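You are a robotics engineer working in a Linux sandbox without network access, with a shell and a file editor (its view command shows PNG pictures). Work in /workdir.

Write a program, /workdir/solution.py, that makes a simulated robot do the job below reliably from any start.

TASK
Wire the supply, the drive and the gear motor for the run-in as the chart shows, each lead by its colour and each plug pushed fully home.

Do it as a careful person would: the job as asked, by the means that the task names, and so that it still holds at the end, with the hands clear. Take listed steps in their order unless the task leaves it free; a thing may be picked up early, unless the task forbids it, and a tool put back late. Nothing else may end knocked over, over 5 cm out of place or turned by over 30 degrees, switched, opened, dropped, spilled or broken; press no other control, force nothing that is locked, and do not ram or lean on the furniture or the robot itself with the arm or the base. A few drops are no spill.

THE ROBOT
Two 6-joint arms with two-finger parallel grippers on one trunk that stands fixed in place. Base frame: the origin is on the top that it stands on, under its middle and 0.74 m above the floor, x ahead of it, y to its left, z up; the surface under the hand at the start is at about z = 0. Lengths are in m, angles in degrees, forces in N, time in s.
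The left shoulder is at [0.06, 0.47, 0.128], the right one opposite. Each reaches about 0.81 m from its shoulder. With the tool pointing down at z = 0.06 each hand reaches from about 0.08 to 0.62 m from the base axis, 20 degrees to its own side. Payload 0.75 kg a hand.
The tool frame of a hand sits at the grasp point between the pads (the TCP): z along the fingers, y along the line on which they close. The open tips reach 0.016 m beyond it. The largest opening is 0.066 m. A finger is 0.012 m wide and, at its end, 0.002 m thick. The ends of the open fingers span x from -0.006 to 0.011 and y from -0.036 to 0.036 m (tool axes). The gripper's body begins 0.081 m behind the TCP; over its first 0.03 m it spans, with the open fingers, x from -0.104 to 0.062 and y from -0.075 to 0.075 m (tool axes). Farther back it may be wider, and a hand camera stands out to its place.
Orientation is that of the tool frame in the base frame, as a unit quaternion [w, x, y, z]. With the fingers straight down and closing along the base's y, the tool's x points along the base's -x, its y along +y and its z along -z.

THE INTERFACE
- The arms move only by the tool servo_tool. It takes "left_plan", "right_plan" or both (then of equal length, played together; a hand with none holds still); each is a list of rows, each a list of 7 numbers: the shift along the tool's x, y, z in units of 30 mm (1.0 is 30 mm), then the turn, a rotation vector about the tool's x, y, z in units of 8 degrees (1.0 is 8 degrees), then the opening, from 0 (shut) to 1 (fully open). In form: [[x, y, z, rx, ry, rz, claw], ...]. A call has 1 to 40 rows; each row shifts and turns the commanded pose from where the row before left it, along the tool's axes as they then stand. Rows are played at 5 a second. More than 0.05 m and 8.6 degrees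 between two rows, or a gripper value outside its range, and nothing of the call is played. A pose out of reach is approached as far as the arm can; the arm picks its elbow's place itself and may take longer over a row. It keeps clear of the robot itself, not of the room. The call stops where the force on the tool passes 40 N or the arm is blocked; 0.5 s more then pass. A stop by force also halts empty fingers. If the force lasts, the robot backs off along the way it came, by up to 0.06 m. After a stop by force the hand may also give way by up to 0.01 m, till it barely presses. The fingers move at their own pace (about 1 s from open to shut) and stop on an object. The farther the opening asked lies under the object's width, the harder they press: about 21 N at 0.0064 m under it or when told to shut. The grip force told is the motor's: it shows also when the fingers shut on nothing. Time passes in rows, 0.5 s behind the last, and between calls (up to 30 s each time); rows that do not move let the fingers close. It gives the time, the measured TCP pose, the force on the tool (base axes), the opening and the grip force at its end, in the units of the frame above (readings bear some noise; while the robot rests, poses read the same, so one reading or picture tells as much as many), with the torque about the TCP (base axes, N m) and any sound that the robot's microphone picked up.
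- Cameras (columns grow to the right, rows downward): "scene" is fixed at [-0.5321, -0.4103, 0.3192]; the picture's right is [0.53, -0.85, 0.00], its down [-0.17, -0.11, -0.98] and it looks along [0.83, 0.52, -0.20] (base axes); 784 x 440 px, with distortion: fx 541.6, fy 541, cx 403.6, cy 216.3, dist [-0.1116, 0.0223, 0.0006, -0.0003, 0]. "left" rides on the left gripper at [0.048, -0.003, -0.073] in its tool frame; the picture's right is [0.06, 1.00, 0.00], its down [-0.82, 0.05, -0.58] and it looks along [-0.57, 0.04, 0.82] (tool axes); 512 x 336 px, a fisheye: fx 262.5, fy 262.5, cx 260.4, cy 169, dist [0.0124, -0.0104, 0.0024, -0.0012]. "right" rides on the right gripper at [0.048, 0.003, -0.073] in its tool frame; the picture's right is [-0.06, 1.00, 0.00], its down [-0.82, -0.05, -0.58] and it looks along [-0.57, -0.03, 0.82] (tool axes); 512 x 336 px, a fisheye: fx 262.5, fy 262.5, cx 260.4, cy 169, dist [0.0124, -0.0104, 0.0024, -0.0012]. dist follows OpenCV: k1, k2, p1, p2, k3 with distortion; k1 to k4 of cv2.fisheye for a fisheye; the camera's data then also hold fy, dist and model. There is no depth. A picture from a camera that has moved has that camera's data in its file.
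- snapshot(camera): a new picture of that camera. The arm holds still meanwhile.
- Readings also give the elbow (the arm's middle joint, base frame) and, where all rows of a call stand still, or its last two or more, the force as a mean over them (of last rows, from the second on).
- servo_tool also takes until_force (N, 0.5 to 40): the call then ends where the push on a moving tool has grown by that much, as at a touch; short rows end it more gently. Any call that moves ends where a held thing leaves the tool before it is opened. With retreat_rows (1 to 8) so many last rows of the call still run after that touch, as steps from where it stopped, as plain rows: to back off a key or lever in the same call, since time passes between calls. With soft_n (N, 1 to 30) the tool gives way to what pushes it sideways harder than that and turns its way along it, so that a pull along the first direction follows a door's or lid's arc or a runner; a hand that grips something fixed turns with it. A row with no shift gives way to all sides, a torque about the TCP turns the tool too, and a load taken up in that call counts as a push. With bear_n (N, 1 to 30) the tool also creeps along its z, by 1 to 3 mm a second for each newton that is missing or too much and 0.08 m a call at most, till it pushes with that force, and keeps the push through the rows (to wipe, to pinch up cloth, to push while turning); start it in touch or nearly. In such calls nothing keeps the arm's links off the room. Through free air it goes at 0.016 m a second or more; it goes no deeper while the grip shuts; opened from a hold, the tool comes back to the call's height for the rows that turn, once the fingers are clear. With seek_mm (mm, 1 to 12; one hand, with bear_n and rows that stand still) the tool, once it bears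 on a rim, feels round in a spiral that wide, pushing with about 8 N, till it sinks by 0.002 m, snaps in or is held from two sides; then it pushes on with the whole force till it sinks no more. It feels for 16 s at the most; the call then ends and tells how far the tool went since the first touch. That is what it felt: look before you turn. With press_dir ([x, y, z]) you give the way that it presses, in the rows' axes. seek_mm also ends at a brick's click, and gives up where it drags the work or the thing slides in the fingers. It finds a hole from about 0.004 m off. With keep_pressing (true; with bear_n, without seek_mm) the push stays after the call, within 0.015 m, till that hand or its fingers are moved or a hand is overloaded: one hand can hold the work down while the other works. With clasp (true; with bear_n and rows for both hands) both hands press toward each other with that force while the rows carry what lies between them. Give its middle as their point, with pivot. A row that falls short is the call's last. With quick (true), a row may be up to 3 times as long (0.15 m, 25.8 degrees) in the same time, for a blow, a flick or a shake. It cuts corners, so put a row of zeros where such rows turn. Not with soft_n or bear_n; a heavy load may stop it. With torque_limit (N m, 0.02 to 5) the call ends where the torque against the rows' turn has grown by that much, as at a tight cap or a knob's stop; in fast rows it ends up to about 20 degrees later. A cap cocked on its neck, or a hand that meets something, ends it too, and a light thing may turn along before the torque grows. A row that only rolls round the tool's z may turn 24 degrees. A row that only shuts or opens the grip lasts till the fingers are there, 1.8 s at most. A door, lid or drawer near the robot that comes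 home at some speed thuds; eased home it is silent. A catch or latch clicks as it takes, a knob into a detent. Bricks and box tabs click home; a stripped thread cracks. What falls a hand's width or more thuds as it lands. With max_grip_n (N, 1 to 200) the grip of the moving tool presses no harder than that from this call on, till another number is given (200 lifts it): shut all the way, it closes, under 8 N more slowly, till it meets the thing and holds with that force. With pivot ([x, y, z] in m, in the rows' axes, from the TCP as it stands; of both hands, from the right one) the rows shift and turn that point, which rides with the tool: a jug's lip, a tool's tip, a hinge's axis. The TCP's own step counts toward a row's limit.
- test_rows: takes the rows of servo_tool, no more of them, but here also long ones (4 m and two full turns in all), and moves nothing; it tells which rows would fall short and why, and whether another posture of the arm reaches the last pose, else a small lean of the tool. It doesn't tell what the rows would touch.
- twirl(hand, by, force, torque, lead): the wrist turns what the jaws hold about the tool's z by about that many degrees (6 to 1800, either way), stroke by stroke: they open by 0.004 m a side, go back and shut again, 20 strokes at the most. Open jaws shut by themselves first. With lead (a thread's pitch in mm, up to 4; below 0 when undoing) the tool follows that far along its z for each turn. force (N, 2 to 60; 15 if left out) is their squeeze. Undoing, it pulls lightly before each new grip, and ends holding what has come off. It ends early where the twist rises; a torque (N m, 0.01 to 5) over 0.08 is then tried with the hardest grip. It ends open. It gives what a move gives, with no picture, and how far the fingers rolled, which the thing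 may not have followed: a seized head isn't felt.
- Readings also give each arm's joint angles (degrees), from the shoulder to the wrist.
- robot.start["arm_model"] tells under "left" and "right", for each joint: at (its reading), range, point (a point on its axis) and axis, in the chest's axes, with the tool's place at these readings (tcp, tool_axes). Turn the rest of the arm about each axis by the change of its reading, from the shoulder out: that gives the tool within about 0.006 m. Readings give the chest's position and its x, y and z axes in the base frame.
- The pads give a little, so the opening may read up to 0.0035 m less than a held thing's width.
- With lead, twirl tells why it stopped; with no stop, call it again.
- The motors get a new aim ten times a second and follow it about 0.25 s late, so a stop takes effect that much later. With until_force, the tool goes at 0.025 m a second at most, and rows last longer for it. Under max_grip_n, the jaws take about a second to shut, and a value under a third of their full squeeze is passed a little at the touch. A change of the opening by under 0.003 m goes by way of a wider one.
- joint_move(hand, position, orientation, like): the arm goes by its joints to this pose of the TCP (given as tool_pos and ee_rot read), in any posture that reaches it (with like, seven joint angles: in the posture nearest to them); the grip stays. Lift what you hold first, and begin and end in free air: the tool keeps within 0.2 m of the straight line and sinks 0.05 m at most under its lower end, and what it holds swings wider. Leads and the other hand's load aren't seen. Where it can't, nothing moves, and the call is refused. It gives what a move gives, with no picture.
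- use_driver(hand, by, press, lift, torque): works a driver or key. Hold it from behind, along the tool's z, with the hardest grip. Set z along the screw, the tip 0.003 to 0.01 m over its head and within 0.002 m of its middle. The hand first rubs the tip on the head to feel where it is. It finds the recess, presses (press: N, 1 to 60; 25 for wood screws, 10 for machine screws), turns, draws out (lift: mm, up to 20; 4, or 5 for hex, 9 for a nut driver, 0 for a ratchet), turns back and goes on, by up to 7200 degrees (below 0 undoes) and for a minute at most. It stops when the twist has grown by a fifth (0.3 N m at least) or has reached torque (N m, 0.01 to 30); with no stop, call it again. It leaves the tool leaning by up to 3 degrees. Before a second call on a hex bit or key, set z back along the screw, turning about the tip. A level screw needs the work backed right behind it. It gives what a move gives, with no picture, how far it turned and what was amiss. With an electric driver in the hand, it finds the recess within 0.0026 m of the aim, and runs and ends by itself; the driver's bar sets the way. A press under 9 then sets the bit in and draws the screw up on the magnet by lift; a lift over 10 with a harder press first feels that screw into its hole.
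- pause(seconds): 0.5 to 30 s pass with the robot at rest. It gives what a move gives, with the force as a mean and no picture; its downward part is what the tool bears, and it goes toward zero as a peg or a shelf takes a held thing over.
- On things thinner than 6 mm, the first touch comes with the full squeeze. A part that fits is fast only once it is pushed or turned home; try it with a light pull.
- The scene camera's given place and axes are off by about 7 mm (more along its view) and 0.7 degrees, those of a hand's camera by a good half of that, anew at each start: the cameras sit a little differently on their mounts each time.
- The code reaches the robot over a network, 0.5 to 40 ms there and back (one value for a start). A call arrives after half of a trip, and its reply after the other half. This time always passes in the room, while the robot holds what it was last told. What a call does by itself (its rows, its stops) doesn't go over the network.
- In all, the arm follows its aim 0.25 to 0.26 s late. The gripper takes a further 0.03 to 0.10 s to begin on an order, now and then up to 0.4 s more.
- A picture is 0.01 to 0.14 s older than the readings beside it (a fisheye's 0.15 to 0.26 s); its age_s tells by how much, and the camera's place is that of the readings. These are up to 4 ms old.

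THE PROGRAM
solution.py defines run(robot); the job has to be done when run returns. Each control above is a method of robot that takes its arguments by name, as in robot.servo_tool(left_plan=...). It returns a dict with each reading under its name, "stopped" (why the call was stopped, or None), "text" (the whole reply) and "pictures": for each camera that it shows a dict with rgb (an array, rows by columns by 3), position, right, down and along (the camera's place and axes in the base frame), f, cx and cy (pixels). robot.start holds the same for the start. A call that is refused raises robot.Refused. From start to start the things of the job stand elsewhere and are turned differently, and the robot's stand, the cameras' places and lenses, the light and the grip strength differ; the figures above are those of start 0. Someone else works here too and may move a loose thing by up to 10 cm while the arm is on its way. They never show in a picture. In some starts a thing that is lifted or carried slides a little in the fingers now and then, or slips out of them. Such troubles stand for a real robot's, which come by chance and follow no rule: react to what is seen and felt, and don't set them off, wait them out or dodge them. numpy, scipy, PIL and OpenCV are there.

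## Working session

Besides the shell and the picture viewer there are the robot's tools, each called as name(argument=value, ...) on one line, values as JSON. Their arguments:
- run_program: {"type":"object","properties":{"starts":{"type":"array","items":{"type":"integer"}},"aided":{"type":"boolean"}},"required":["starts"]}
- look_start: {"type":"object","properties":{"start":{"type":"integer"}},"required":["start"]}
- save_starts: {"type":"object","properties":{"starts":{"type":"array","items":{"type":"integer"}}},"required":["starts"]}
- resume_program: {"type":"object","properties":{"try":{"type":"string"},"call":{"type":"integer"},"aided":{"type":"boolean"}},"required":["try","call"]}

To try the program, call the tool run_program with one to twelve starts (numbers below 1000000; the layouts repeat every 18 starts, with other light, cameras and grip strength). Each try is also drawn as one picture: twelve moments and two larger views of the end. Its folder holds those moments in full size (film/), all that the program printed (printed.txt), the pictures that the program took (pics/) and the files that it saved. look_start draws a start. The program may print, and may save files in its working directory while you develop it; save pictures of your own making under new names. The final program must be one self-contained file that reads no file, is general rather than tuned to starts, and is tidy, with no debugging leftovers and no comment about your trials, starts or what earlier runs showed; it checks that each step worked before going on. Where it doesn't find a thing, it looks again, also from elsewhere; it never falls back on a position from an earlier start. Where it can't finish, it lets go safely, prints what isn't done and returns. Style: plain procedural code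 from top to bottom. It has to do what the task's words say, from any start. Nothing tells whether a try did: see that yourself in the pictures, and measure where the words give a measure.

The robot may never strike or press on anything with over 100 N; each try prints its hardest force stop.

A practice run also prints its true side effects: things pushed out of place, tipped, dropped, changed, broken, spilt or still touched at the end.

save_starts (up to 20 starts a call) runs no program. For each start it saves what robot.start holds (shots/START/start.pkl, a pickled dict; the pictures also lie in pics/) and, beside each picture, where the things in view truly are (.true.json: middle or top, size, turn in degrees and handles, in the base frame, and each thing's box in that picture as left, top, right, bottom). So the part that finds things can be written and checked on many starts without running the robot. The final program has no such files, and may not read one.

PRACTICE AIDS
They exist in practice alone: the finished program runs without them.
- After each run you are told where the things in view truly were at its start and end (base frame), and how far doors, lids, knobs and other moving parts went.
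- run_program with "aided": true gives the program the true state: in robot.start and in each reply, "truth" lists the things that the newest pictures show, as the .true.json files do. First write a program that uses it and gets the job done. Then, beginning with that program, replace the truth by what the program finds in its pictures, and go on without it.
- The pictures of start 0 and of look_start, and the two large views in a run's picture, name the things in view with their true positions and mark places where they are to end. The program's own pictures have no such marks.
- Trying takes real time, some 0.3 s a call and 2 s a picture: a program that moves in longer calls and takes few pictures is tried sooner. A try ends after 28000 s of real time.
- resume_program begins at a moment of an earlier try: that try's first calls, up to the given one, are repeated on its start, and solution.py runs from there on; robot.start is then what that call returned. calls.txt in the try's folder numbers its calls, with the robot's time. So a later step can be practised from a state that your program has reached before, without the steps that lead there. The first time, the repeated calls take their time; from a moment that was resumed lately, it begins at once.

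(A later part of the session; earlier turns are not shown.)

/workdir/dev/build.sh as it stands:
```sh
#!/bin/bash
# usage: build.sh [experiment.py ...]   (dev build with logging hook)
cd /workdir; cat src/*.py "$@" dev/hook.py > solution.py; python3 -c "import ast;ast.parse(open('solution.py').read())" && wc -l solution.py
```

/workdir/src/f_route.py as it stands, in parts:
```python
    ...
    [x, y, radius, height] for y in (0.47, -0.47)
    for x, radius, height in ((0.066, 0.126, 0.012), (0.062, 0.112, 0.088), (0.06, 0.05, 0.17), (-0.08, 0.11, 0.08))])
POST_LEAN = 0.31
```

```bash
cd /workdir; cat src/g_start.py src/h_find.py
```

```text
# ---------------------------------------------------------------- getting ready

def new_job(robot):
    job = {"robot": robot, "views": [], "plugged": [], "bench": None, "heard": "", "working": None, "failed": [], "steps": 0,
           "chart": dict(CHART), "map": {}, "lying": {}, "expected": {}, "setbacks": dict.fromkeys(COLOURS, 0)}
    for colour in COLOURS:
        forget(job, colour)
    for hand in HANDS:
        job[hand] = {"errors": np.zeros(18), "lag": np.zeros((2, 6)), "claw": 1.0, "fingers": None, "unsure": True, "load": []}
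    take_reading(job, robot.start)
    for hand in HANDS:
        job[hand]["mount"] = compose(invert(forward(hand, job[hand]["q"])), given_camera(robot.start["pictures"][hand]))
    return job


def assume_bench(job, place):
    job["bench"] = job["rough bench"] = place
    for hand in HANDS:
        job[hand]["footing"] = footing(hand, place, job[hand]["errors"])


def own_side(job, hand):
    """1 where the arm stands at the left end of the row of sockets, -1 at the right end."""
    return np.sign(apply(invert(bench_pose(job["bench"])), shoulder(hand))[1])


def learn_arm(job, hand):
    """Look at the sockets from several sides, to learn how the arm and its camera truly stand."""
    side, views = own_side(job, hand), []
    for x, y, z, heading, pitch in CALIBRATION_POSES:
        known = sum(len(view["discs"]) for view in views) >= 6
        margin = 0.02 if known else 0.045
        goal = nearest_posture(job, hand, (x, side * y, z), side * heading, pitch, FULL_OPENING, margin)
        if goal is None or not go(job, hand, goal, FULL_OPENING, margin):
            continue
        view = look(job, hand)
        view.update(discs=disc_edges(view, camera_of(job, view), 16 if known else 45), survey=z > 0.12)
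        views.append(view)
        job["views"].append(view)
        if len(views) > 2:
            job[hand]["fingers"] = finger_edges(job, views)
        calibrate(job)
    for view in views:
        view["open"] = finger_distance(job, view)
        view["discs"] = disc_edges(view, camera_of(job, view), 6)
    calibrate(job)
    return sum(len(view["discs"]) for view in views) >= 8


def get_ready(job):
    """Find the sockets, learn both arms on them and find the leads; False if the sockets are not found."""
    place = find_bench(job["robot"].start["pictures"]["scene"])
    if place is None:
        return False
    assume_bench(job, place)
    for hand in HANDS:
        work_with(job, hand)
        learn_arm(job, hand)
    for view in job["views"]:
        if view["survey"]:
            notice(job, view)
    return True


CHART = {"red": ("24 V", "+"), "black": ("0 V", "-"), "orange": ("MOTOR", "motor POWER"), "green": ("ENCODER", "motor ENCODER")}
CALIBRATION_POSES = ((-0.1, 0.17, 0.19, 0, 0), (-0.1, 0.03, 0.15, 0, 8), (-0.09, 0.12, 0.1, -50, 5), (-0.06, 0.04, 0.075, 0, 15),
                     (-0.1, 0.12, 0.1, 50, 5), (-0.075, 0.24, 0.08, 0, 22), (-0.14, 0.25, 0.2, 0, -15), (-0.12, 0.08, 0.2, 0, -20))


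# ---------------------------------------------------------------- finding the leads

def on_map(layer, points):
    return sample(layer, (points[..., 1::-1] - MAP_GRID[0, 0, 1::-1]) / MAP_CELL)


def in_sight(job, view, camera, points):
    """Which points near the bench the view shows from above, with nothing in the way."""
    seen = apply(invert(camera), points)
    pixels, sight = project(view, seen), camera[0] - points
    shown = inside(view, pixels, 2) & (unit(seen)[..., 2] > 0.3) & (unit(sight)[..., 2] > 0.5)
    shown[shown] = sample(view["open"], pixels[shown]) > 2
    for rise in (0.0, 0.018, 0.036, 0.046, 0.07, 0.095, 0.14):
        between = points[shown] + sight[shown] * np.minimum(rise / sight[shown][:, 2:], 1)
        shown[shown] = np.minimum(box_distance(between, standing_boxes(job)), robot_distance(apply(bench_pose(job["bench"]), between))) > 0.002
    return shown


def overhead(view, camera, shown, height):
    """The view as from straight above at this height: how much each shown cell of the map has each lead's colour."""
    colours = np.zeros(MAP_GRID.shape)
    colours[shown] = sample(view["image"], project(view, apply(invert(camera), MAP_GRID[shown] + [0, 0, height])))
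    layers = {colour: lead_likeness(colours, colour) * shown for colour in COLOURS}
    value = colours.max(axis=-1)
    dark_line = ramp(value / (ndimage.grey_closing(value, 6) + 1), 0.8, 0.64) * ndimage.minimum_filter(shown, 5)
    coloured = ndimage.maximum_filter(np.max([layers[colour] for colour in COLOURS if colour != "black"], axis=0), 4)
    layers["black"] = np.maximum(layers["black"], dark_line) * (1 - ramp(coloured, 0.1, 0.5))
    return layers


def lying(place, heading, height):
    return np.r_[place[:2], height], rot_z(heading)


def heading_of(pose):
    return np.degrees(np.arctan2(pose[1][1, 0], pose[1][0, 0]))


def middle_of(plug):
    return apply(plug, [-BODY_LENGTH / 2, 0, 0])


def roll_of(pose):
    return np.degrees(np.arctan2(pose[1][2, 1], pose[1][2, 2]))


def on_edge(plug, roll):
    """A plug at the same place on the bench, rolled by this angle."""
    height = LYING_HEIGHT * abs(rot_x(roll)[1, 1:]).sum()
    return np.r_[plug[0][:2], height], rot_z(heading_of(plug)) @ rot_x(roll)


def shell_match(view, camera, plug):
    """How well the bare metal ahead of the green plug agrees with an oblong shell at this pose."""
    corners = list(itertools.product((0, PIN_LENGTH["green"]), *[(half, -half) for half in BOX_SHELL]))
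    pixels = np.round(8 * project(view, apply(compose(invert(camera), plug), corners))).astype(np.int32)
    mask = cv2.fillPoly(np.zeros(view["open"].shape, np.uint8), [cv2.convexHull(pixels)], 1, shift=3)
    warmth, green = view["image"][..., 0] / (view["image"][..., 2] + 1), likeness(view["image"], "green")
    around = warmth[(cv2.dilate(mask, np.ones((25, 25))) > 0) & (green < 0.1)]
    return np.sum((ramp(warmth - np.median(around), 0.04, 0.14) - 0.5) * (1 - green) * mask) if len(around) else 0.0


def fit_lying(view, camera, colour, plug):
    """The pose of a plug on the bench and how well it fits.  The square green one may lie on an edge or on its side."""
    flat, share = fit_plug(view, colour, camera, on_edge(plug, 0), [0.005, 0.005, 0.0003, 0.1, 0.5, 8], (8, 4, 3))
    fits = [(on_edge(flat, 0), share)]
    if colour != "green" or np.linalg.norm(camera[0] - plug[0]) > 0.19:
        return fits[0]
    for roll in (0, -25, 25, 45):
        start = moved(on_edge(flat, roll), (camera[0] - flat[0]) * [1, 1, 0] * 0.00006 * abs(roll) / camera[0][2])
        pose, share = fit_plug(view, colour, camera, start, [0.004, 0.004, 0.001, 10, 5, 8], (8, 5, 3, 3))
        roll = wrap(4 * roll_of(pose)) / 4
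        fits.append((on_edge(pose, roll * (abs(roll) > 12)), share - 0.05))
    pose, share = max(fits, key=lambda fit: fit[1])
    other = rolled(pose, -np.copysign(90, roll_of(pose)))
    return other if shell_match(view, camera, other) > max(40, shell_match(view, camera, pose) + 10) else pose, share


def plugs_in(view, camera, colour, layer):
    """The plugs of a colour in a view, as thick patches with a cable leaving them, each with how well it fits."""
    mask = cv2.morphologyEx((layer > 0.5).astype(np.uint8), cv2.MORPH_CLOSE, np.ones((3, 3)))
    thickness = ndimage.gaussian_filter(cv2.distanceTransform(mask, cv2.DIST_L2, 5), 1.0) * MAP_CELL
    thickness[ndimage.maximum_filter(thickness, 21) > 0.016] = 0
    headings, plugs = np.arange(0, 360, 5), []
    ways = np.array([rot_z(heading)[:, 0] for heading in headings])
    for _ in range(5):
        peak, thick = MAP_GRID.reshape(-1, 3)[thickness.argmax()], thickness.max()
        if thick < 0.0052:
            break
        middle = MAP_GRID[(np.linalg.norm(MAP_GRID - peak, axis=-1) < 0.022) & (thickness > 0.65 * thick)].mean(axis=0)
        thickness[np.minimum(*np.linalg.norm([MAP_GRID - middle, MAP_GRID - peak], axis=-1)) < 0.02] = 0
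        tails = on_map(layer, middle - ways[:, None] * np.linspace(0.02, 0.034, 8)[:, None]).mean(axis=1)
        tails = ndimage.gaussian_filter1d(tails, 1.0, mode="wrap")
        best = np.flatnonzero((tails == ndimage.maximum_filter1d(tails, 9, mode="wrap")) & (tails > max(0.25, 0.6 * tails.max())))
        fits = [fit_lying(view, camera, colour, lying(middle + ways[k] * BODY_LENGTH / 2, headings[k], LYING_HEIGHT))
                for k in best[:3]]
        plugs += [(plug, share * ramp(on_map(layer, apply(plug, TAIL_POINTS)).mean(), 0.2, 0.6)) for plug, share in fits]
    return distinct([(plug, share) for plug, share in plugs if share > 0.5])


def distinct(plugs):
    """Of the plugs that share a place, the one that fits best; the best come first."""
    kept = []
    for plug, share in sorted(plugs, key=lambda fit: -fit[1]):
        if all(np.linalg.norm(middle_of(plug) - middle_of(other)) > 0.035 for other, _ in kept):
            kept.append((plug, share))
    return kept


def notice(job, view):
    """Bring the map of the cables and the list of the lying plugs up to date with a view.

    A wired lead hangs in the air, at no certain height, so it is drawn wide.
    """
    camera = camera_of(job, view)
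    shown = in_sight(job, view, camera, MAP_GRID + [0, 0, ARC_HEIGHT])
    layers = overhead(view, camera, shown, ARC_HEIGHT)
    for colour in wired(job):
        arc = layers[colour] * (abs(beyond_arc(job, colour, MAP_GRID)) < 0.06)
        job["map"][colour][shown] = ndimage.maximum_filter(ramp(arc, 0.4, 0.8), 7)[shown]
    shown = in_sight(job, view, camera, MAP_GRID + [0, 0, LYING_HEIGHT])
    cables, layers = (overhead(view, camera, shown, height) for height in (CABLE_RADIUS, LYING_HEIGHT))
    for colour in (colour for colour in COLOURS if open_sockets(job, colour)):
        job["map"][colour][shown] = cables[colour][shown]
        still = [(plug, share * (1 - 0.3 * on_map(1.0 * shown, apply(plug, BODY_POINTS)).min())) for plug, share in job["lying"][colour]
                 if on_map(shown * (1 - layers[colour]), apply(plug, BODY_POINTS)).mean() < 0.5]
        job["lying"][colour] = distinct(plugs_in(view, camera, colour, layers[colour]) + still)


def open_sockets(job, colour):
    return [name for name in job["chart"][colour] if name not in job["plugged"]]


def forget(job, colour):
    job["map"][colour], job["lying"][colour] = np.zeros(MAP_GRID.shape[:2]), []


def cable_spots(job, colour):
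    """Poses on straight, bare stretches of a cable, each with how clear it lies."""
    layers = job["map"]
    crowd = np.max([layers[each] for each in COLOURS], axis=0)
    offsets = np.stack(np.meshgrid(*[np.arange(-7, 8) * MAP_CELL] * 2, indexing="ij"), axis=-1)
    scores = []
    for heading in range(0, 180, 10):
        along, across = np.moveaxis(abs(offsets @ rot_z(heading)[:2, :2]), -1, 0)
        line = ramp(along, 0.012, 0.01) * ramp(across, 0.002, 0.0)
        flanks = ramp(along, 0.009, 0.007) * ramp(abs(across - 0.009), 0.003, 0.002)
        scores.append(cv2.filter2D(layers[colour], -1, line / line.sum()) - 1.5 * cv2.filter2D(crowd, -1, flanks / flanks.sum()))
    score, headings, spots = np.max(scores, axis=0), 10 * np.argmax(scores, axis=0), []
    while score.max() > 0.35:
        cell = np.unravel_index(np.argmax(score), score.shape)
        spots.append((lying(MAP_GRID[cell], headings[cell], CABLE_RADIUS), score[cell]))
        score[max(cell[0] - 4, 0):cell[0] + 5, max(cell[1] - 4, 0):cell[1] + 5] = 0
    return spots


def free_plugs(job, colour):
    return [plug for plug, _ in job["lying"][colour][:len(open_sockets(job, colour))]]


def socket_for(job, colour, plug):
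    """The left end of a lead goes to its left socket, so that the cable makes no loop."""
    names = sorted(open_sockets(job, colour), key=lambda name: SOCKETS[name][1])
    others = [middle_of(other) for other in free_plugs(job, colour) if other is not plug]
    outward = middle_of(plug) - others[0] if others else plug[1][:, 0]
    return names[-1 if outward[1] > 0 else 0]


def next_socket(job, colour):
    return max(open_sockets(job, colour), key=lambda name: abs(SOCKETS[name][1]))


def next_plugs(job, colour):
    """The plugs of a lead that may go in now: that for the outer socket first, unless it keeps failing."""
    return [plug for plug in free_plugs(job, colour)
            if socket_for(job, colour, plug) == next_socket(job, colour) or job["setbacks"][colour] >= PATIENCE]


def survey(job, colour):
    """Look down on the bench from one place after another, the likeliest first, until a lead's free plugs are found."""
    near = expected_place(job, colour)
    places = [(rank + abs(middle - near[0]) / 0.06 + abs(own_side(job, hand) * y - near[1]) / 0.1 + 0.5 * (hand != job["working"]),
               hand, x, y, z, heading, pitch) for hand in HANDS for rank, middle, x, y, z, heading, pitch in SURVEY_POSES]
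    for tried, (_, hand, x, y, z, heading, pitch) in enumerate(sorted(places)[:5 + 3 * job["setbacks"][colour]]):
        if len(free_plugs(job, colour)) == len(open_sockets(job, colour)) or (tried > 1 and next_plugs(job, colour)):
            return
        work_with(job, hand)
        side = own_side(job, hand)
        goal = nearest_posture(job, hand, (x, side * y, z), side * heading, pitch, FULL_OPENING, 0.02)
        if goal is not None and go(job, hand, goal, FULL_OPENING):
            notice(job, look(job, hand))
            note("survey", hand, x, y, pitch, [(middle_of(plug)[:2].round(3).tolist(), round(heading_of(plug)), round(roll_of(plug)), round(float(share), 2)) for plug, share in job["lying"][colour]])


def expected_place(job, colour):
    return job["expected"].get(colour, before_socket(next_socket(job, colour)))


def hidden_plug(job, colour):
    """Where a plug that was not made out most likely lies: where its lead is thickest, near the place expected."""
    score = ndimage.gaussian_filter(job["map"][colour], 2.5) - np.linalg.norm(MAP_GRID - expected_place(job, colour), axis=-1)
    known = [middle_of(plug) for plug in free_plugs(job, colour)]
    for place in known + [socket_place(name) * [1, 1, 0] for name in job["plugged"]]:
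        score[np.linalg.norm(MAP_GRID - place, axis=-1) < 0.05] = -np.inf
    place = MAP_GRID.reshape(-1, 3)[score.argmax()]
    way = min((place - spot[0] for spot, _ in cable_spots(job, colour)), key=lambda way: abs(np.linalg.norm(way) - 0.05), default=place)
    return lying(place + unit(way) * BODY_LENGTH / 2, np.degrees(np.arctan2(way[1], way[0])), LYING_HEIGHT)


def crowding(job, colour, points):
    """How much of these places the other leads cover."""
    return np.max([on_map(job["map"][other], points) for other in COLOURS if other != colour], axis=0).mean()


def before_socket(name):
    return socket_place(name) - [0.06, 0, 0]


def beyond_arc(job, colour, place):
    """How far a place lies outside the half ellipse in which a lead hangs once both its plugs are in; inside, below 0."""
    ends, place = [SOCKETS[name][1] for name in job["chart"][colour]], np.asarray(place)
    radius, half = CABLE_LENGTH / np.pi, abs(ends[0] - ends[1]) / 2
    out = np.minimum(place[..., 0] + BODY_LENGTH + RELIEF_LENGTH, 0) / np.sqrt(2 * radius ** 2 - half ** 2)
    return (np.hypot(out, (place[..., 1] - np.mean(ends)) / half) - 1) * radius


def wired(job):
    return [colour for colour in COLOURS if not open_sockets(job, colour)]


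def under_arcs(job, colours, place):
    """How much (0 to 1) the arc of one of these leads hangs in the way of fingers at a place."""
    return max([ramp(abs(beyond_arc(job, colour, place)), 0.04, 0.018) for colour in colours], default=0.0)


def across_arcs(job, place, goal):
    """Whether the arc of a wired lead hangs between two places."""
    return any(beyond_arc(job, colour, place) * beyond_arc(job, colour, goal) < 0 for colour in wired(job))


CABLE_LENGTH = 0.31
PATIENCE = 5
ARC_HEIGHT = 0.03
MAP_CELL = 0.002
MAP_GRID = np.stack(np.meshgrid(np.arange(-0.34, 0.008, MAP_CELL), np.arange(-0.5, 0.5, MAP_CELL), 0.0, indexing="ij"), axis=-1)[:, :, 0]
TAIL_POINTS = np.linspace([-0.033, 0, 0], [-0.044, 0, 0], 5)
BODY_POINTS = np.linspace([-0.005, -0.004, 0], [-0.025, 0.004, 0], 5)
SURVEY_POSES = ((0, -0.09, -0.11, 0.21, 0.19, 0, 0), (0, -0.09, -0.11, 0.06, 0.19, 0, 0), (0, -0.18, -0.14, 0.25, 0.2, 0, -20),
                (0, -0.18, -0.13, 0.1, 0.2, 0, -20), (1.5, -0.1, -0.05, 0.2, 0.16, 0, -20), (1.5, -0.1, -0.05, 0.06, 0.16, 0, -20),
                (1.5, -0.06, -0.08, 0.33, 0.17, 0, 0), (3, -0.12, -0.12, 0.1, 0.14, -50, 0), (3, -0.12, -0.12, 0.2, 0.14, 40, 0),
                (3, -0.26, -0.2, 0.2, 0.2, 0, -25))
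```

```bash
cd /workdir; cat src/i_pick.py
```

```text
# ---------------------------------------------------------------- choosing a grip

def on_bench(pose, cable):
    """The pose, raised or lowered so that the fingertips stand just above the bench as they hold."""
    width, gap = (2 * CABLE_RADIUS, -0.0005) if cable else (0.018, 0.001)
    lowest = min(apply(pose, FINGERTIPS + [0, side * width / 2, 0])[:, 2].min() for side in (1, -1))
    up = [0, 0, 1] - pose[1][:, 1] * pose[1][2, 1]
    return moved(pose, up / up[2] * (gap - lowest))


def grip_pose(grip):
    """The tool's pose with its pads on both sides of the grip's spot."""
    axes = grip["spot"][1] @ rot_z(grip["swing"]) @ rot_x(grip["roll"]) @ tool_axes(0, grip["pitch"])
    return on_bench((grip["spot"][0] - axes @ PAD, axes), grip["cable"])


def backed_off(pose, distance):
    return moved(pose, -distance * pose[1][:, 2])


def held_pose(pose, grip, opening=None):
    """Where in the tool's frame a lying plug comes to sit as the fingers shut on it at this pose.

    The square plug may stay caught by its edges, as the opening then tells.
    """
    plug, across = grip["plug"], pose[1][:, 1]
    flat = unit(across * [1, 1, 0])
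    middle = middle_of(plug) - flat * (across @ (middle_of(plug) - pose[0])) / (across @ flat)
    along = np.cross(flat, [0, 0, 1])
    held = middle + along * BODY_LENGTH / 2, np.c_[along, across, np.cross(along, across)]
    if grip["colour"] == "green":
        askew = roll_of(plug) - roll_of(held)
        held = rolled(held, askew if opening is None else np.copysign(np.interp(opening, *EDGE_GRIPS), askew))
    return compose(invert(pose), held)


def stretch(job, hand, place):
    """A cost for working far from the shoulder, where the arm is soft."""
    return max(0, np.linalg.norm(place - apply(job[hand]["footing"], shoulder(hand))) - 0.45) / 0.1


def crowd_cost(job, colour, spot, swing, width):
    """A cost for other leads between the fingers or under them."""
    frame = spot[0], rot_z(heading_of(spot) + swing)
    crowd = [crowding(job, colour, apply(frame, [[x, side * (width + y), 0] for x in (-0.009, -0.002, 0.005) for y in reach]))
             for reach in ((-width, 0.002, 0.005), (0.007, 0.01)) for side in (1, -1)]
    return 8 * max(crowd[:2]) + max(crowd)


def grips_on(job, colour, plug, spot, cable, swings, pitches, rolls):
    """Ways to take hold of a spot, each with a cost for being askew, crowded or tried in vain before."""
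    width = 0.002 if cable else plug[0][2]
    for swing in swings:
        crowd, askew = crowd_cost(job, colour, spot, swing, width), abs(wrap(2 * swing)) / 2
        opening = 2 * width + (0.009 if crowd > 0.15 else 0.016) + 0.0003 * askew
        for hand, pitch, roll in itertools.product(HANDS, pitches, rolls):
            grip = {"hand": hand, "colour": colour, "plug": plug, "spot": spot, "cable": cable, "width": width, "opening": opening,
                    "swing": swing, "pitch": pitch, "roll": roll, "last roll": roll, "socket": None, "crowd": crowd}
            place, axes = grip_pose(grip)
            again = sum(0.7 + 2.0 * (np.trace(axes.T @ failed[1]) > 2.95) for failed in job["failed"]
                        if np.linalg.norm(failed[0] - place) < 0.012)
            grip["cost"] = (crowd + 5 * under_arcs(job, wired(job), spot[0]) + again + stretch(job, hand, place)
                            + askew / 15 + abs(pitch - pitches[0]) / 20 + (roll / 15) ** 2
                            + (colour == "green") * (2.0 if cable else abs(roll) / 15))
            yield grip


def within_reach(job, grip, pose, margin=0.004):
    """Joint angles for gripping at this pose if the hand can come in along its fingers, else None."""
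    q = feasible(job, grip["hand"], pose, grip["opening"], margin)
    above = None if q is None else feasible(job, grip["hand"], backed_off(pose, APPROACH), grip["opening"], 2 * margin)
    return q if above is not None and abs(above - q).max() < 60 else None


def serves_socket(job, grip, name):
    """Whether the hand can take the plug with this grip and bring it home without winding up its cable."""
    hand, pose = grip["hand"], grip_pose(grip)
    q = within_reach(job, grip, pose)
    for tilt in () if q is None else (-2.5, 2.5):
        held = shifted(held_pose(pose, grip), np.array([0, 0, 0, 0, tilt, 0]))
        entry = entry_for(job, hand, grip["colour"], name, held, 0.003)
        if entry is None or abs(wound_heading(job, hand, q) - wound_heading(job, hand, entry[1])) > 165:
            return False
    return q is not None


def body_grips(job, colour, plug, swings, pitches, rolls):
    return list(grips_on(job, colour, plug, (middle_of(plug), plug[1]), False, swings, pitches, rolls))


def is_caught(job, colour, plug):
    """Whether the last plug of a lead lies in another's arc, which its cable would hook on the way to the socket."""
    names = open_sockets(job, colour)
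    return len(names) == 1 and any(beyond_arc(job, other, middle_of(plug)) < 0 < beyond_arc(job, other, before_socket(names[0]))
                                   for other in wired(job))


def on_its_side(plug):
    return abs(roll_of(plug)) > 30


def plugging_grip(job, colour):
    """The best grip that takes a plug of this lead straight to its socket, or None."""
    grips, dearest = [], 4.5 + 1.5 * max(0, job["setbacks"][colour] - PATIENCE)
    for plug in (plug for plug in next_plugs(job, colour) if not on_its_side(plug)):
        name = socket_for(job, colour, plug)
        for grip in body_grips(job, colour, plug, (0, 8, -8, 16, -16), PITCHES, (0, 5, -5, 11, -11, 18, -18)):
            cost = grip["cost"] + stretch(job, grip["hand"], socket_place(name)) + 5 * is_caught(job, colour, plug)
            if cost < dearest:
                grips.append(dict(grip, socket=name, cost=cost))
    return next((grip for grip in sorted(grips, key=lambda grip: grip["cost"]) if serves_socket(job, grip, grip["socket"])), None)


def unrolling(job, grip):
    """A grip on the cable by a plug that lies on its side, made to roll the plug back as it is laid down.

    A lead twists as its other end is turned toward the sockets, which tells the way back.
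    """
    plug, left = grip["plug"], max(job["chart"][grip["colour"]], key=lambda name: SOCKETS[name][1])
    back = -np.sign(roll_of(plug)) if abs(roll_of(plug)) < 75 else 1 if socket_for(job, grip["colour"], plug) == left else -1
    along = np.sign((grip["spot"][1] @ rot_z(grip["swing"]))[:, 0] @ plug[1][:, 0])
    cost = grip["cost"] - (grip["roll"] / 15) ** 2 - abs(grip["roll"]) / 10 + 3 * (along * back * grip["roll"] > 0)
    return {**grip, "cost": cost, "last roll": grip["roll"] - np.copysign(68, grip["roll"])}


def shifting_grip(job, colour):
    """The best grip, on a plug or on the cable near it, for laying that plug in a better place; or None."""
    grips, spots, seen = [], cable_spots(job, colour), next_plugs(job, colour)
    swings, rolls = (0, 180, 20, -20, 160, -160, 38, -38, 142, -142), (0, 10, -10, 20, -20, 28, -28)
    for plug in seen or [hidden_plug(job, colour)]:
        goal = before_socket(socket_for(job, colour, plug))
        found = body_grips(job, colour, plug, swings, (10, -5, 25, 38), rolls[:5]) if seen and not on_its_side(plug) else []
        for spot, score in spots:
            apart = np.linalg.norm(spot[0] - apply(plug, [-BODY_LENGTH - RELIEF_LENGTH, 0, 0]))
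            if 0.008 < apart < 0.14:
                found += [dict(grip, cost=grip["cost"] + 2 - score + apart / 0.03)
                          for grip in grips_on(job, colour, plug, spot, True, swings, (0, 15, 30), rolls)]
            if 0.006 < apart < 0.06 and on_its_side(plug):
                found += [unrolling(job, dict(grip, cost=grip["cost"] - score + apart / 0.02))
                          for grip in grips_on(job, colour, plug, spot, True, swings[:2], (0, 15), (34, -34, 28, -28))]
        caught = is_caught(job, colour, plug)
        grips += [dict(grip, cost=grip["cost"] + 8 * (caught and across_arcs(job, grip["spot"][0], goal))) for grip in found]
    grips.sort(key=lambda grip: grip["cost"])
    reachable = (grip for grip in grips if within_reach(job, grip, grip_pose(grip)) is not None)
    return next((grip for grip in itertools.islice(reachable, 15) if resting_pose(job, grip) is not None), None)


def waiting_cost(job, colour, name, plug):
    """How poor a place it is for a plug to lie in until it is taken to this socket."""
    middle = middle_of(plug)
    by_robot = ramp(robot_distance(apply(bench_pose(job["bench"]), middle)), 0.075, 0.04)
    return (abs(middle[0] + 0.11) / 0.05 + abs(middle[1] - SOCKETS[name][1]) / 0.12 + 3 * by_robot
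            + 12 * crowding(job, colour, apply(plug, ROOM_POINTS)) + 5 * under_arcs(job, wired(job), middle))


def resting_pose(job, grip):
    """The tool's pose for laying the gripped end down in the open, where a hand can take it to its socket; or None."""
    colour, hand, pose = grip["colour"], grip["hand"], grip_pose(dict(grip, roll=grip["last roll"]))
    name = socket_for(job, colour, grip["plug"])
    start = joints_for(job, hand, grip_pose(grip))
    plug = grip["plug"][0], rot_z(wrap(2 * grip["swing"]) / 2) @ grip["plug"][1]
    plug = on_edge(plug, 0) if grip["cable"] else plug
    anchors = [before_socket(other) for other in job["chart"][colour] if other in job["plugged"]]
    others = [other for other in COLOURS if other != colour]
    options = []
    for x, y, heading in itertools.product((-0.08, -0.1, -0.12, -0.14, -0.16), np.arange(-0.3, 0.31, 0.03), range(-90, 91, 30)):
        target = lying(np.array([x, y]) + rot_z(heading)[:2, 0] * BODY_LENGTH / 2, heading, LYING_HEIGHT)
        way = np.linalg.norm(middle_of(target) - middle_of(plug))
        if way > 0.025 and all(np.linalg.norm(apply(target, [-0.06, 0, 0]) - anchor) < 0.24 for anchor in anchors):
            cost = (waiting_cost(job, colour, name, target) + way / 0.1 + abs(wrap(heading - heading_of(grip["plug"]))) / 50
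                    + abs(heading) / 150 + 3 * under_arcs(job, others, (x, y)) + 6 * across_arcs(job, pose[0], (x, y)))
            options.append((cost, target))
    for _, target in sorted(options, key=lambda option: option[0])[:80]:
        rest = on_bench(compose(compose(target, invert(plug)), pose), grip["cable"])
        q = within_reach(job, grip, rest)
        if (q is not None and abs(wound_heading(job, hand, q) - wound_heading(job, hand, start)) < 150
                and any(serves_socket(job, again, name) for again in body_grips(job, colour, target, (0,), PITCHES, (0,)))):
            return rest
    return None


# ---------------------------------------------------------------- picking up and laying down

def find_again(job, grip, view):
    """The grip, set right by a close view; None if the lead is no longer there."""
    notice(job, view)
    if grip["cable"]:
        spots = [(None, spot) for spot, _ in cable_spots(job, grip["colour"])]
    else:
        spots = [(plug, (middle_of(plug), plug[1])) for plug, _ in job["lying"][grip["colour"]]]
    for plug, spot in sorted(spots, key=lambda pair: np.linalg.norm(pair[1][0] - grip["spot"][0])):
        turned = wrap(heading_of(spot) - heading_of(grip["spot"]))
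        turned = wrap(2 * turned) / 2 if grip["cable"] else turned
        if np.linalg.norm(spot[0] - grip["spot"][0]) < 0.012 and max(abs(turned), abs(roll_of(spot) - roll_of(grip["spot"]))) < 15:
            return dict(grip, plug=plug or grip["plug"], spot=(spot[0], rot_z(turned) @ grip["spot"][1]))
    return None


def take_hold(job, grip):
    """Come down on the spot and shut the fingers; gives the grip as taken, or None where nothing is rightly held."""
    hand, colour = grip["hand"], grip["colour"]
    work_with(job, hand)
    job["failed"].append(grip_pose(grip))
    if not go(job, hand, joints_for(job, hand, backed_off(grip_pose(grip), APPROACH)), 0.044, 0.01):
        note("no way to the grip")
        return None
    grip = find_again(job, grip, look(job, hand))
    if grip is None or within_reach(job, grip, grip_pose(grip), -0.001) is None:
        note("not there" if grip is None else "no longer in reach", [(middle_of(plug)[:2].round(3).tolist(), round(heading_of(plug)), round(roll_of(plug)), round(float(share), 2)) for plug, share in job["lying"][colour]])
        return None
    if crowd_cost(job, colour, grip["spot"], grip["swing"], grip["width"]) > grip["crowd"] + 3:
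        note("crowded", crowd_cost(job, colour, grip["spot"], grip["swing"], grip["width"]), grip["crowd"])
        return None
    if not slide(job, hand, backed_off(grip_pose(grip), 0.024), grip["opening"] + 0.004):
        return None
    if not grip["cable"]:
        view = look(job, hand)
        plug, share = fit_lying(view, camera_of(job, view), colour, grip["plug"])
        note("close fit", round(share, 2), ((plug[0] - grip["plug"][0]) * 1000).round(1), round(heading_of(plug) - heading_of(grip["plug"]), 1))
        if share > 0.4:
            plug = on_edge(plug, roll_of(grip["plug"]))
            grip = dict(grip, plug=plug, spot=(middle_of(plug), plug[1]))
    pose = grip_pose(grip)
    if slide(job, hand, backed_off(pose, 0.006), grip["opening"]) and slide(job, hand, pose, learn=0.0):
        send(job, hand, [], 0.0, rest=5)
        note("shut", job[hand]["opening"], ((tool(job, hand)[0] - pose[0]) * 1000).round(1))
        if holds(job, grip):
            return grip
    let_go(job, hand, grip["opening"])
    return None


def holds(job, grip):
    squarely = grip["socket"] and not (grip["colour"] == "green" and abs(grip["roll"]) > 5)
    low, high = (0.0008, 0.008) if grip["cable"] else (0.012, 0.0164 if squarely else 0.022)
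    return low < job[grip["hand"]]["opening"] < high


def let_go(job, hand, opening):
    """Ease off, open the fingers and draw them away."""
    if job[hand]["unsure"]:
        take_over(job, hand, 0.0)
    follow(job, hand, [job[hand]["q"]], learn=0.0)
    send(job, hand, [], opening, rest=4)
    draw_back(job, hand)


def draw_back(job, hand):
    place, axes = tool(job, hand)
    for way in (-axes[:, 2], np.array([0, 0, 1.0]), unit([-1, 0, 2])):
        pose = place + way * max(0.045, (CARRY_HEIGHT - place[2]) / way[2]), axes
        if feasible(job, hand, pose, job[hand]["opening"], 0.002) is not None:
            return slide(job, hand, pose)
    return False


def lay_down(job, grip, pose):
    hand = grip["hand"]
    if go(job, hand, joints_for(job, hand, backed_off(pose, APPROACH)), margin=0.008):
        slide(job, hand, moved(pose, [0, 0, 0.001]), learn=0.0)
    let_go(job, hand, grip["opening"] + 0.004)


FINGERTIPS = np.array([[-0.002, 0.0, 0.0152], [0.0085, 0.0, 0.0162]])
PAD = np.array([0.003, 0.0, 0.0105])
PITCHES = (19, 24, 29, 14)
EDGE_GRIPS = ((0.0153, 0.0162, 0.0173, 0.0191, 0.0203, 0.0208), (0, 5, 10, 20, 30, 40))
APPROACH = 0.06
CARRY_HEIGHT = 0.085
ROOM_POINTS = np.array([[x, y, 0] for x in np.arange(-0.04, 0.011, 0.005) for y in np.arange(-0.018, 0.019, 0.004)])
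```

```bash
cd /workdir; cat src/j_insert.py src/k_run.py; cat dev/hook.py
```

```text
# ---------------------------------------------------------------- plugging in

def sharp_camera(job, view):
    """The camera's pose, set right by the discs that the view shows."""
    discs = disc_edges(view, camera_of(job, view), 8)
    if not discs:
        return camera_of(job, view)

    def residual(x):
        misses = disc_misses(view, camera_of(job, dict(view, q=view["q"] + x)), discs)
        return (misses + job[view["hand"]]["errors"][17]) / EDGE_NOISE

    return camera_of(job, dict(view, q=view["q"] + least_squares(residual, np.zeros(6), np.zeros(6), np.full(6, 0.1))))


def aim_pose(colour, name, held, roll, gap):
    """The tool's pose that has the held plug square before a socket, the pin's tip this far from the face."""
    return compose((socket_place(name) - [gap + PIN_LENGTH[colour], 0, 0], rot_x(roll)), invert(held))


def entry_for(job, hand, colour, name, held, margin):
    """A roll of the held plug at which the hand can bring it home, with the joint angles there; or None."""
    for roll in (0,) if colour == "green" else (0, 10, -10, 20, -20, 30, -30, 40, -40):
        before = aim_pose(colour, name, held, roll, STAND_OFF)
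        poses = aim_pose(colour, name, held, roll, -PIN_LENGTH[colour]), before, moved(before, [0, 0, 0.03])
        joints = [feasible(job, hand, pose, 0.024, margin) for pose in poses]
        if all(q is not None for q in joints) and np.ptp(joints, axis=0).max() < 40:
            return roll, joints[0]
    return None


def beside_disc(view, camera, name):
    """The view without the socket's disc, against which a plug of the same colour has no outline."""
    rim = project(view, apply(invert(camera), disc_rim(name, radius=DISC_RADIUS + 0.0015)))
    return dict(view, open=cv2.fillPoly(view["open"].copy(), [np.round(rim).astype(np.int32)], 0))


def see_held(job, grip, held, touching):
    """The plug's pose in the hand, if it is made out, and how far the tip's true place is off the arm's reading.

    The plug is taken to sit as before unless it fits clearly better tilted, or slid away.
    """
    hand, colour = grip["hand"], grip["colour"]
    view = look(job, hand)
    camera = sharp_camera(job, view)
    view = beside_disc(view, camera, grip["socket"])
    true_tool = compose(camera, invert(camera_in_tool(job[hand])))
    fits, rise, roll = [], 0.0012 if touching else 0.0004, 2.0 if colour == "green" else 0.1
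    for doubt, spread, reaches in ((0.0, [0.002, 0.0004, rise, roll, 0.4, 1], (6, 3, 3)),
                                   (0.1, [0.002, 0.0004, rise, roll, 5, 1], (7, 4, 3)),
                                   (0.2, [0.005, 0.0005, 0.002, 3 * roll, 12, 3], (14, 8, 4, 3))):
        plug, share = fit_plug(view, colour, camera, compose(true_tool, held), spread, reaches, touching)
        fits.append((share - doubt, compose(invert(true_tool), plug)))
        note("   held", round(share, 2), *show_held(fits[-1][1]))
        if share > 0.85:
            break
    share, held = max(fits, key=lambda fit: fit[0])
    tip = apply(held, [PIN_LENGTH[colour], 0, 0])
    note("   tip", ((apply(true_tool, tip) - socket_place(grip["socket"])) * 1000).round(1), "off", ((apply(tool(job, hand), tip) - apply(true_tool, tip)) * 1000).round(1))
    return (held if share > 0.25 and holds(job, grip) else None), apply(tool(job, hand), tip) - apply(true_tool, tip)


def line_up(job, hand, pose, tip):
    """Creep up to a pose until the tip is in line with its place there."""
    for back in (0.003, 0.001, 0.0, 0.0, 0.0):
        if not follow(job, hand, [job[hand]["q"] + nudge_for(job, hand, moved(pose, [-back, 0, 0]), tip)], learn=0.35):
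            return
        miss = apply(tool(job, hand), tip) - apply(pose, tip)
        if back < 0.002 and np.linalg.norm(miss[1:]) < 0.0004:
            return


def push_home(job, hand, pose, tip):
    """Push the tip in, counted from its pose at the face, until it bears up; gives its depth and if it snapped home."""
    already, lean, snapped = len(job["heard"]), np.zeros(3), False
    depth = command = (apply(tool(job, hand), tip) - apply(pose, tip))[0]
    while command < 0.045:
        command += 0.002 if snapped else 0.0035
        free = slide(job, hand, moved(pose, lean + [command, 0, 0]), learn=0.0)
        depth = (apply(tool(job, hand), tip) - apply(pose, tip))[0]
        note("   push", round(command * 1000), ((apply(tool(job, hand), tip) - apply(pose, tip)) * 1000).round(1), job[hand]["force"], (lean * 1000).round(1))
        most_push, most_lead = (15, 0.015) if snapped else (12, 0.012) if depth < 0.0035 else (19, 0.026)
        snapped = "snap" in job["heard"][already:]
        if not free or -job[hand]["force"][0] > most_push or command - depth > most_lead:
            break
        if depth > 0.0025 and not snapped:
            lean -= (apply(tool(job, hand), PAD) - apply(pose, PAD)) * [0, 0.7, 0.7]
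    return depth, snapped


def carry(job, hand, held, goal):
    job[hand]["load"] = [np.r_[apply(held, [x, 0, 0]), radius] for x, radius in ((0.008, 0.005), (-0.007, 0.008), (-0.03, 0.008))]
    arrived = go(job, hand, goal, margin=0.008)
    job[hand]["load"] = []
    return arrived


def dragged(end, start, goal):
    """The pose in which a lead's free end comes to lie as the cable is led from one place to another."""
    for place in np.linspace(start, goal, 8):
        apart = (end - place) * [1, 1, 0]
        end = place + unit(apart) * min(np.linalg.norm(apart), np.sqrt(LEASH ** 2 - place[2] ** 2) - 0.06)
    return lying(end + unit(apart) * BODY_LENGTH / 2, np.degrees(np.arctan2(apart[1], apart[0])), LYING_HEIGHT)


def pull_through(job, grip, held, end):
    """Draw the lead out and up, so that its other end slides from under the rest and comes to lie before its socket.

    The cable leaves the held plug straight back.  Turned far while it hangs, it would roll the square plug over.
    """
    hand, colour = grip["hand"], grip["colour"]
    name = next(name for name in job["chart"][colour] if name != grip["socket"])
    start, own = middle_of(grip["plug"]), SOCKETS[grip["socket"]][1]
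    side, options, behind = np.sign(own - SOCKETS[name][1]), [], [-0.115, 0, 0]
    above = [other for other in wired(job) if beyond_arc(job, other, np.linspace(start, end, 20)).min() < -0.005]
    below = [other for other in wired(job) if other not in above]
    for x, out, z, heading in itertools.product((-0.07, -0.1, -0.13), np.arange(0, 0.17, 0.02), np.arange(0.09, 0.27, 0.025), (78, 60, 40, 0)):
        plug = lying(np.array([x, own + side * out]) + rot_z(side * heading)[:2, 0] * BODY_LENGTH / 2, side * heading, z)
        trailing = dragged(end, apply(grip["plug"], behind), apply(plug, behind))
        caught = any(beyond_arc(job, other, middle_of(trailing)) * beyond_arc(job, other, before_socket(name)) < 0 for other in above)
        propped = max(under_arcs(job, below, apply(trailing, [-back, 0, 0])) for back in (0.06, 0.09, 0.12))
        twist = abs(wrap(heading_of(trailing) + 180 - side * heading)) * z / (2.5 if colour == "green" else 15)
        options.append((waiting_cost(job, colour, name, trailing) + 5 * caught + 2.5 * propped + twist
                        + z / 0.25 + out / 0.3 + abs(x + 0.1) / 0.2, plug, trailing))
    for _, plug, trailing in sorted(options, key=lambda option: option[0]):
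        goal = feasible(job, hand, compose(plug, invert(held)), 0.02, 0.02)
        if goal is not None and abs(wound_heading(job, hand, goal) - wound_heading(job, hand, job[hand]["q"])) < 180:
            note("pull", start[:2], "to", middle_of(plug), round(heading_of(plug)), "end", end[:2], "->", middle_of(trailing)[:2], round(heading_of(trailing)))
            job["expected"][colour] = middle_of(trailing)
            return carry(job, hand, held, goal)
    return True


def plug_in(job, grip, held):
    """Carry the held plug to its socket and push it home; True if it snapped in."""
    hand, colour, name = grip["hand"], grip["colour"], grip["socket"]
    entry = entry_for(job, hand, colour, name, held, 0.002) or entry_for(job, hand, colour, name, held, -0.003)
    if entry is None:
        return False
    roll = entry[0]
    arrived = carry(job, hand, held, joints_for(job, hand, moved(aim_pose(colour, name, held, roll, STAND_OFF), [0, 0, 0.03])))
    checkpoint(job, grip=grip, held=held)
    for offset in SEARCH if arrived else ():
        if not (holds(job, grip) and slide(job, hand, aim_pose(colour, name, held, roll, STAND_OFF))):
            break
        held, off = see_held(job, grip, held, False)
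        if held is None or entry_for(job, hand, colour, name, held, -0.004) is None:
            note("   lost, or no room to push")
            break
        tip = apply(held, [PIN_LENGTH[colour], 0, 0])
        pose = moved(aim_pose(colour, name, held, roll, 0), off + np.r_[0, offset])
        slide(job, hand, moved(pose, [-0.009, 0, 0]))
        line_up(job, hand, moved(pose, [-0.002, 0, 0]), tip)
        depth, snapped = push_home(job, hand, pose, tip)
        if snapped:
            return True
        held = see_held(job, grip, held, depth < 0.003)[0] or held
    return False


def plug_gap(job, view, colour, name):
    """How far the plug's body stands off its socket in a view; None where the socket holds no plug."""
    camera = sharp_camera(job, view)
    home = socket_place(name), np.eye(3)
    plug, share = fit_plug(beside_disc(view, camera, name), colour, camera, home, [0.003, 0.0005, 0.0002, 3, 1, 2], (7, 4, 3))
    shown = lead_likeness(sample(view["image"], project(view, apply(compose(invert(camera), home), BODY_POINTS[2:]))), colour).mean()
    note("   home?", name, round(share, 2), round(shown, 2), ((plug[0] - socket_place(name)) * 1000).round(1), turn_of(plug[1]).round(1))
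    return -plug[0][0] if share > 0.35 else 0.0 if shown > 0.5 else None


def confirm(job, colour, name):
    """Look at a socket, and press its plug home if it stands off; True if the plug is in."""
    hand = min(HANDS, key=lambda each: stretch(job, each, socket_place(name)) + 0.8 * (each != job["working"]))
    plug = lying(np.zeros(2), 0, LYING_HEIGHT)
    grip = {"colour": colour, "plug": plug, "spot": (middle_of(plug), plug[1]), "cable": False, "swing": 0, "pitch": 27, "roll": 0}
    held = held_pose(grip_pose(grip), grip)
    at_face, pressed = aim_pose(colour, name, held, 0, 0), False
    work_with(job, hand)
    for back in (0.05, 0.04, 0.06):
        above = feasible(job, hand, backed_off(moved(at_face, [PIN_LENGTH[colour], 0, 0]), back), 0.034, 0.002)
        if above is None or not go(job, hand, above, 0.034, 0.008):
            continue
        gap = plug_gap(job, look(job, hand), colour, name)
        if gap is not None and gap < (0.003 if pressed else 0.0013):
            return True
        if gap is not None:
            pose, pressed = moved(at_face, [PIN_LENGTH[colour] - gap, 0, 0]), True
            if slide(job, hand, backed_off(pose, 0.006)) and slide(job, hand, pose):
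                send(job, hand, [], 0.0, rest=5)
                push_home(job, hand, at_face, apply(held, [PIN_LENGTH[colour], 0, 0]))
            let_go(job, hand, 0.026)
    return False


STAND_OFF = 0.028
LEASH = 0.33
SEARCH = 0.0013 * np.array([(0, 0), (0, 0), (0, 1), (0, -1), (1, 0), (-1, 0)])


# ---------------------------------------------------------------- the job

def put_back(job, grip):
    """Lay a plug that did not go in back on the bench."""
    hand = grip["hand"]
    place, axes = tool(job, hand)
    slide(job, hand, (np.r_[min(place[0], -0.055), place[1:]], axes), learn=0.0)
    if job[hand]["opening"] < 0.001:
        let_go(job, hand, grip["opening"])
    else:
        draw_back(job, hand)
        lay_down(job, grip, resting_pose(job, grip) or grip_pose(grip))


def work_on(job, grip):
    """Take one step with a lead: plug one end in, or lay it where it can be taken.  True if a plug went home."""
    note("GRIP", *show_grip(grip))
    colour, hand, name = grip["colour"], grip["hand"], grip["socket"]
    others = [(plug, 0.6) for plug in free_plugs(job, colour) if plug is not grip["plug"]]
    end = middle_of(others[0][0]) if others else apply(grip["plug"], [-CABLE_LENGTH - 0.06, 0, 0])
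    job["expected"][colour] = middle_of(grip["plug"])
    grip = take_hold(job, grip)
    if grip is None:
        return False
    held = held_pose(tool(job, hand), grip, job[hand]["opening"])
    draw_back(job, hand)
    if not holds(job, grip):
        note("slipped")
        put_back(job, grip)
    elif name is None:
        rest = resting_pose(job, grip) or grip_pose(grip)
        note("lay down at", rest[0], tool_angles(rest[1]))
        lay_down(job, grip, rest)
    elif (len(open_sockets(job, colour)) == 1 or pull_through(job, grip, held, end)) and plug_in(job, grip, held):
        let_go(job, hand, 0.026)
        job["plugged"].append(name)
        job["setbacks"][colour] = 0
        check_plug(job, colour, name)
    else:
        put_back(job, grip)
    forget(job, colour)
    if name not in job["plugged"]:
        job["lying"][colour], job["expected"][colour] = others, tool(job, hand)[0]
    return name in job["plugged"]


def check_plug(job, colour, name):
    if not confirm(job, colour, name):
        job["plugged"].remove(name)
        job["expected"].pop(colour, None)
        job["setbacks"][colour] += 1
        forget(job, colour)


def check_plugs(job):
    """Look at every plug that was put in; True if all are still home."""
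    job["heard"], count = "", len(job["plugged"])
    for name in sorted(job["plugged"], key=lambda name: SOCKETS[name][1] * own_side(job, job["working"]), reverse=True):
        check_plug(job, SOCKETS[name][0], name)
    return len(job["plugged"]) == count


def unfinished(job):
    return [colour for colour in COLOURS if open_sockets(job, colour) and job["setbacks"][colour] < MOST_SETBACKS and job["steps"] < MOST_STEPS]


def hindrances(job, colour):
    """For each other lead, how much this one's arc would hang in the way of the plug that is to be taken next."""
    return {other: max([under_arcs(job, [colour], middle_of(plug)) for plug in next_plugs(job, other)], default=0.0)
            for other in unfinished(job) if other != colour}


def reluctance(job, colour):
    """A begun lead comes first, then one that lies free, is in no other's way and need not climb over an arc later."""
    plugs = next_plugs(job, colour)
    crowded = min([12 * crowding(job, colour, apply(plug, ROOM_POINTS)) for plug in plugs], default=2.0)
    behind = ramp(np.mean([middle_of(plug)[0] for plug in free_plugs(job, colour)] or [0.0]), -0.11, -0.16)
    enclosed = sum(beyond_arc(job, colour, middle_of(plug)) < 0 for other in hindrances(job, colour) for plug in next_plugs(job, other))
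    return (3 * sum(hindrances(job, colour).values()) + min(crowded, 2.0) + 0.4 * enclosed - 2 * behind - abs(SOCKETS[next_socket(job, colour)][1]) / 0.2
            + 0.7 * max(0, job["setbacks"][colour] - 1) - 5 * (len(open_sockets(job, colour)) == 1))


def wire_up(job):
    while unfinished(job):
        colour = min(unfinished(job), key=lambda each: reluctance(job, each))
        job["steps"] += 1
        checkpoint(job)
        note("== LEAD", colour, len(job["plugged"]), list(job["setbacks"].values()), {each: round(float(reluctance(job, each)), 1) for each in unfinished(job)})
        survey(job, colour)
        in_way = [other for other, amount in hindrances(job, colour).items() if amount > 0.7 and job["setbacks"][other] < 2]
        if in_way and len(open_sockets(job, colour)) == 2:
            colour = in_way[0]
            grip = shifting_grip(job, colour)
        else:
            grip = plugging_grip(job, colour) or shifting_grip(job, colour)
        if grip is None:
            note("no grip for", colour)
            forget(job, colour)
        if grip is None or not work_on(job, grip):
            job["setbacks"][colour] += 1
        if "pop" in job["heard"]:
            check_plugs(job)


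def run(robot):
    job = new_job(robot)
    if get_ready(job):
        wire_up(job)
        while not check_plugs(job):
            wire_up(job)
    for hand in HANDS:
        park(job, hand)
    for colour in COLOURS:
        for name in open_sockets(job, colour):
            print(f"Not done: the {colour} lead is not plugged into {name}.")


MOST_SETBACKS = 14
MOST_STEPS = 70


# ---- dev only
import pickle, time, traceback
np.set_printoptions(precision=4, suppress=True, linewidth=200)
LOG = []
LAST = {}
class Proxy:
    def __init__(s, robot):
        s.r = robot; s.start = robot.start; s.Refused = robot.Refused; s.n = 0
    def __getattr__(s, name):
        f = getattr(s.r, name)
        def call(**kw):
            s.n += 1
            r = f(**kw)
            if r.get('truth'): LAST['truth'] = r['truth']
            if 'time' in r: LAST['time'] = r['time']
            if name != 'snapshot':
                LAST['reply'] = r
                if name != 'test_rows': LAST['moved'] = s.n
                LOG.append(('call', s.n, name, kw, {k: v for k, v in r.items() if k not in ('pictures', 'truth')}))
                odd = [k for k in r if 'reach' in k or 'sound' in k or 'hear' in k]
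                if r.get('stopped') or odd: print('   !! call', s.n + LAST.get('n0', 0), r.get('stopped'), [(k, r[k]) for k in odd])
            LAST['n'] = s.n
            return r
        return call
_look = look
import copy
def note(*a): print('[%s]' % (LAST.get('n', 0) + LAST.get('n0', 0)), *a)
def show_held(pose):
    pose = compose((np.zeros(3), tool_axes(0)), pose)
    return (pose[0] * 1000).round(1), Rotation.from_matrix(pose[1]).as_euler('ZYX', degrees=True).round(1)
def show_grip(g):
    return g['hand'], g['colour'], g['socket'], 'cable' if g['cable'] else 'body', g['spot'][0][:2].round(3), round(heading_of(g['spot'])), 's/p/r', g['swing'], g['pitch'], g['roll'], g['last roll'] if g['last roll'] != g['roll'] else '', 'open %.3f cost %.1f' % (g['opening'], g['cost'])
def state(job, full=False):
    st = {k: copy.deepcopy(v) for k, v in job.items() if k not in ('robot', 'views', 'map', *HANDS)}
    st['views'] = []
    if full: st['map'] = {c: m.astype(np.float32) for c, m in job['map'].items()}
    for h in HANDS: st[h] = {k: (bool(v) if k == 'fingers' else copy.deepcopy(v)) for k, v in job[h].items()}
    return st
def look(job, hand):
    LAST['truth'] = None
    v = _look(job, hand)
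    v['n'] = LAST['n']
    LOG.append(('view', LAST['n'], v, state(job), LAST['truth']))
    LAST['job'] = job
    return v
def checkpoint(job, **extra):
    st = state(job, True); st.update(extra)
    n = LAST['moved'] + LAST.get('n0', 0)
    pickle.dump(st, open('check%d.pkl' % n, 'wb')); print('checkpoint', n)
def restore(robot, run, n):
    job = pickle.load(open('/workdir/runs/%s/check%d.pkl' % (run, n), 'rb')); job['robot'] = robot; LAST['n0'] = n
    take_reading(job, robot.start)
    return job
def dump():
    out = [(e[0], e[1], {k: x for k, x in e[2].items() if k not in ('image', 'open')}, *e[3:]) if e[0] == 'view' else e for e in LOG]
    if 'job' in LAST: out.append(('end', LAST['n'], state(LAST['job'])))
    pickle.dump(out, open('log.pkl', 'wb'))
_run = run
def run(robot):
    t = time.process_time()
    try:
        _run(Proxy(robot))
    except Exception:
        print(traceback.format_exc()[-1500:])
    finally:
        dump(); print('cpu %.0f s, robot time %s, calls %s' % (time.process_time() - t, LAST.get('time'), LAST.get('n')))
```

```bash
cd /workdir; sed -i 's/((0.066, 0.126, 0.012), /((0.066, 0.12, 0.012), /' src/f_route.py; grep -n "0.066, 0.12," src/f_route.py; dev/build.sh; cp -r src dev/src_024
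```

```text
173:    for x, radius, height in ((0.066, 0.12, 0.012), (0.062, 0.112, 0.088), (0.06, 0.05, 0.17), (-0.08, 0.11, 0.08))])
1828 solution.py
```

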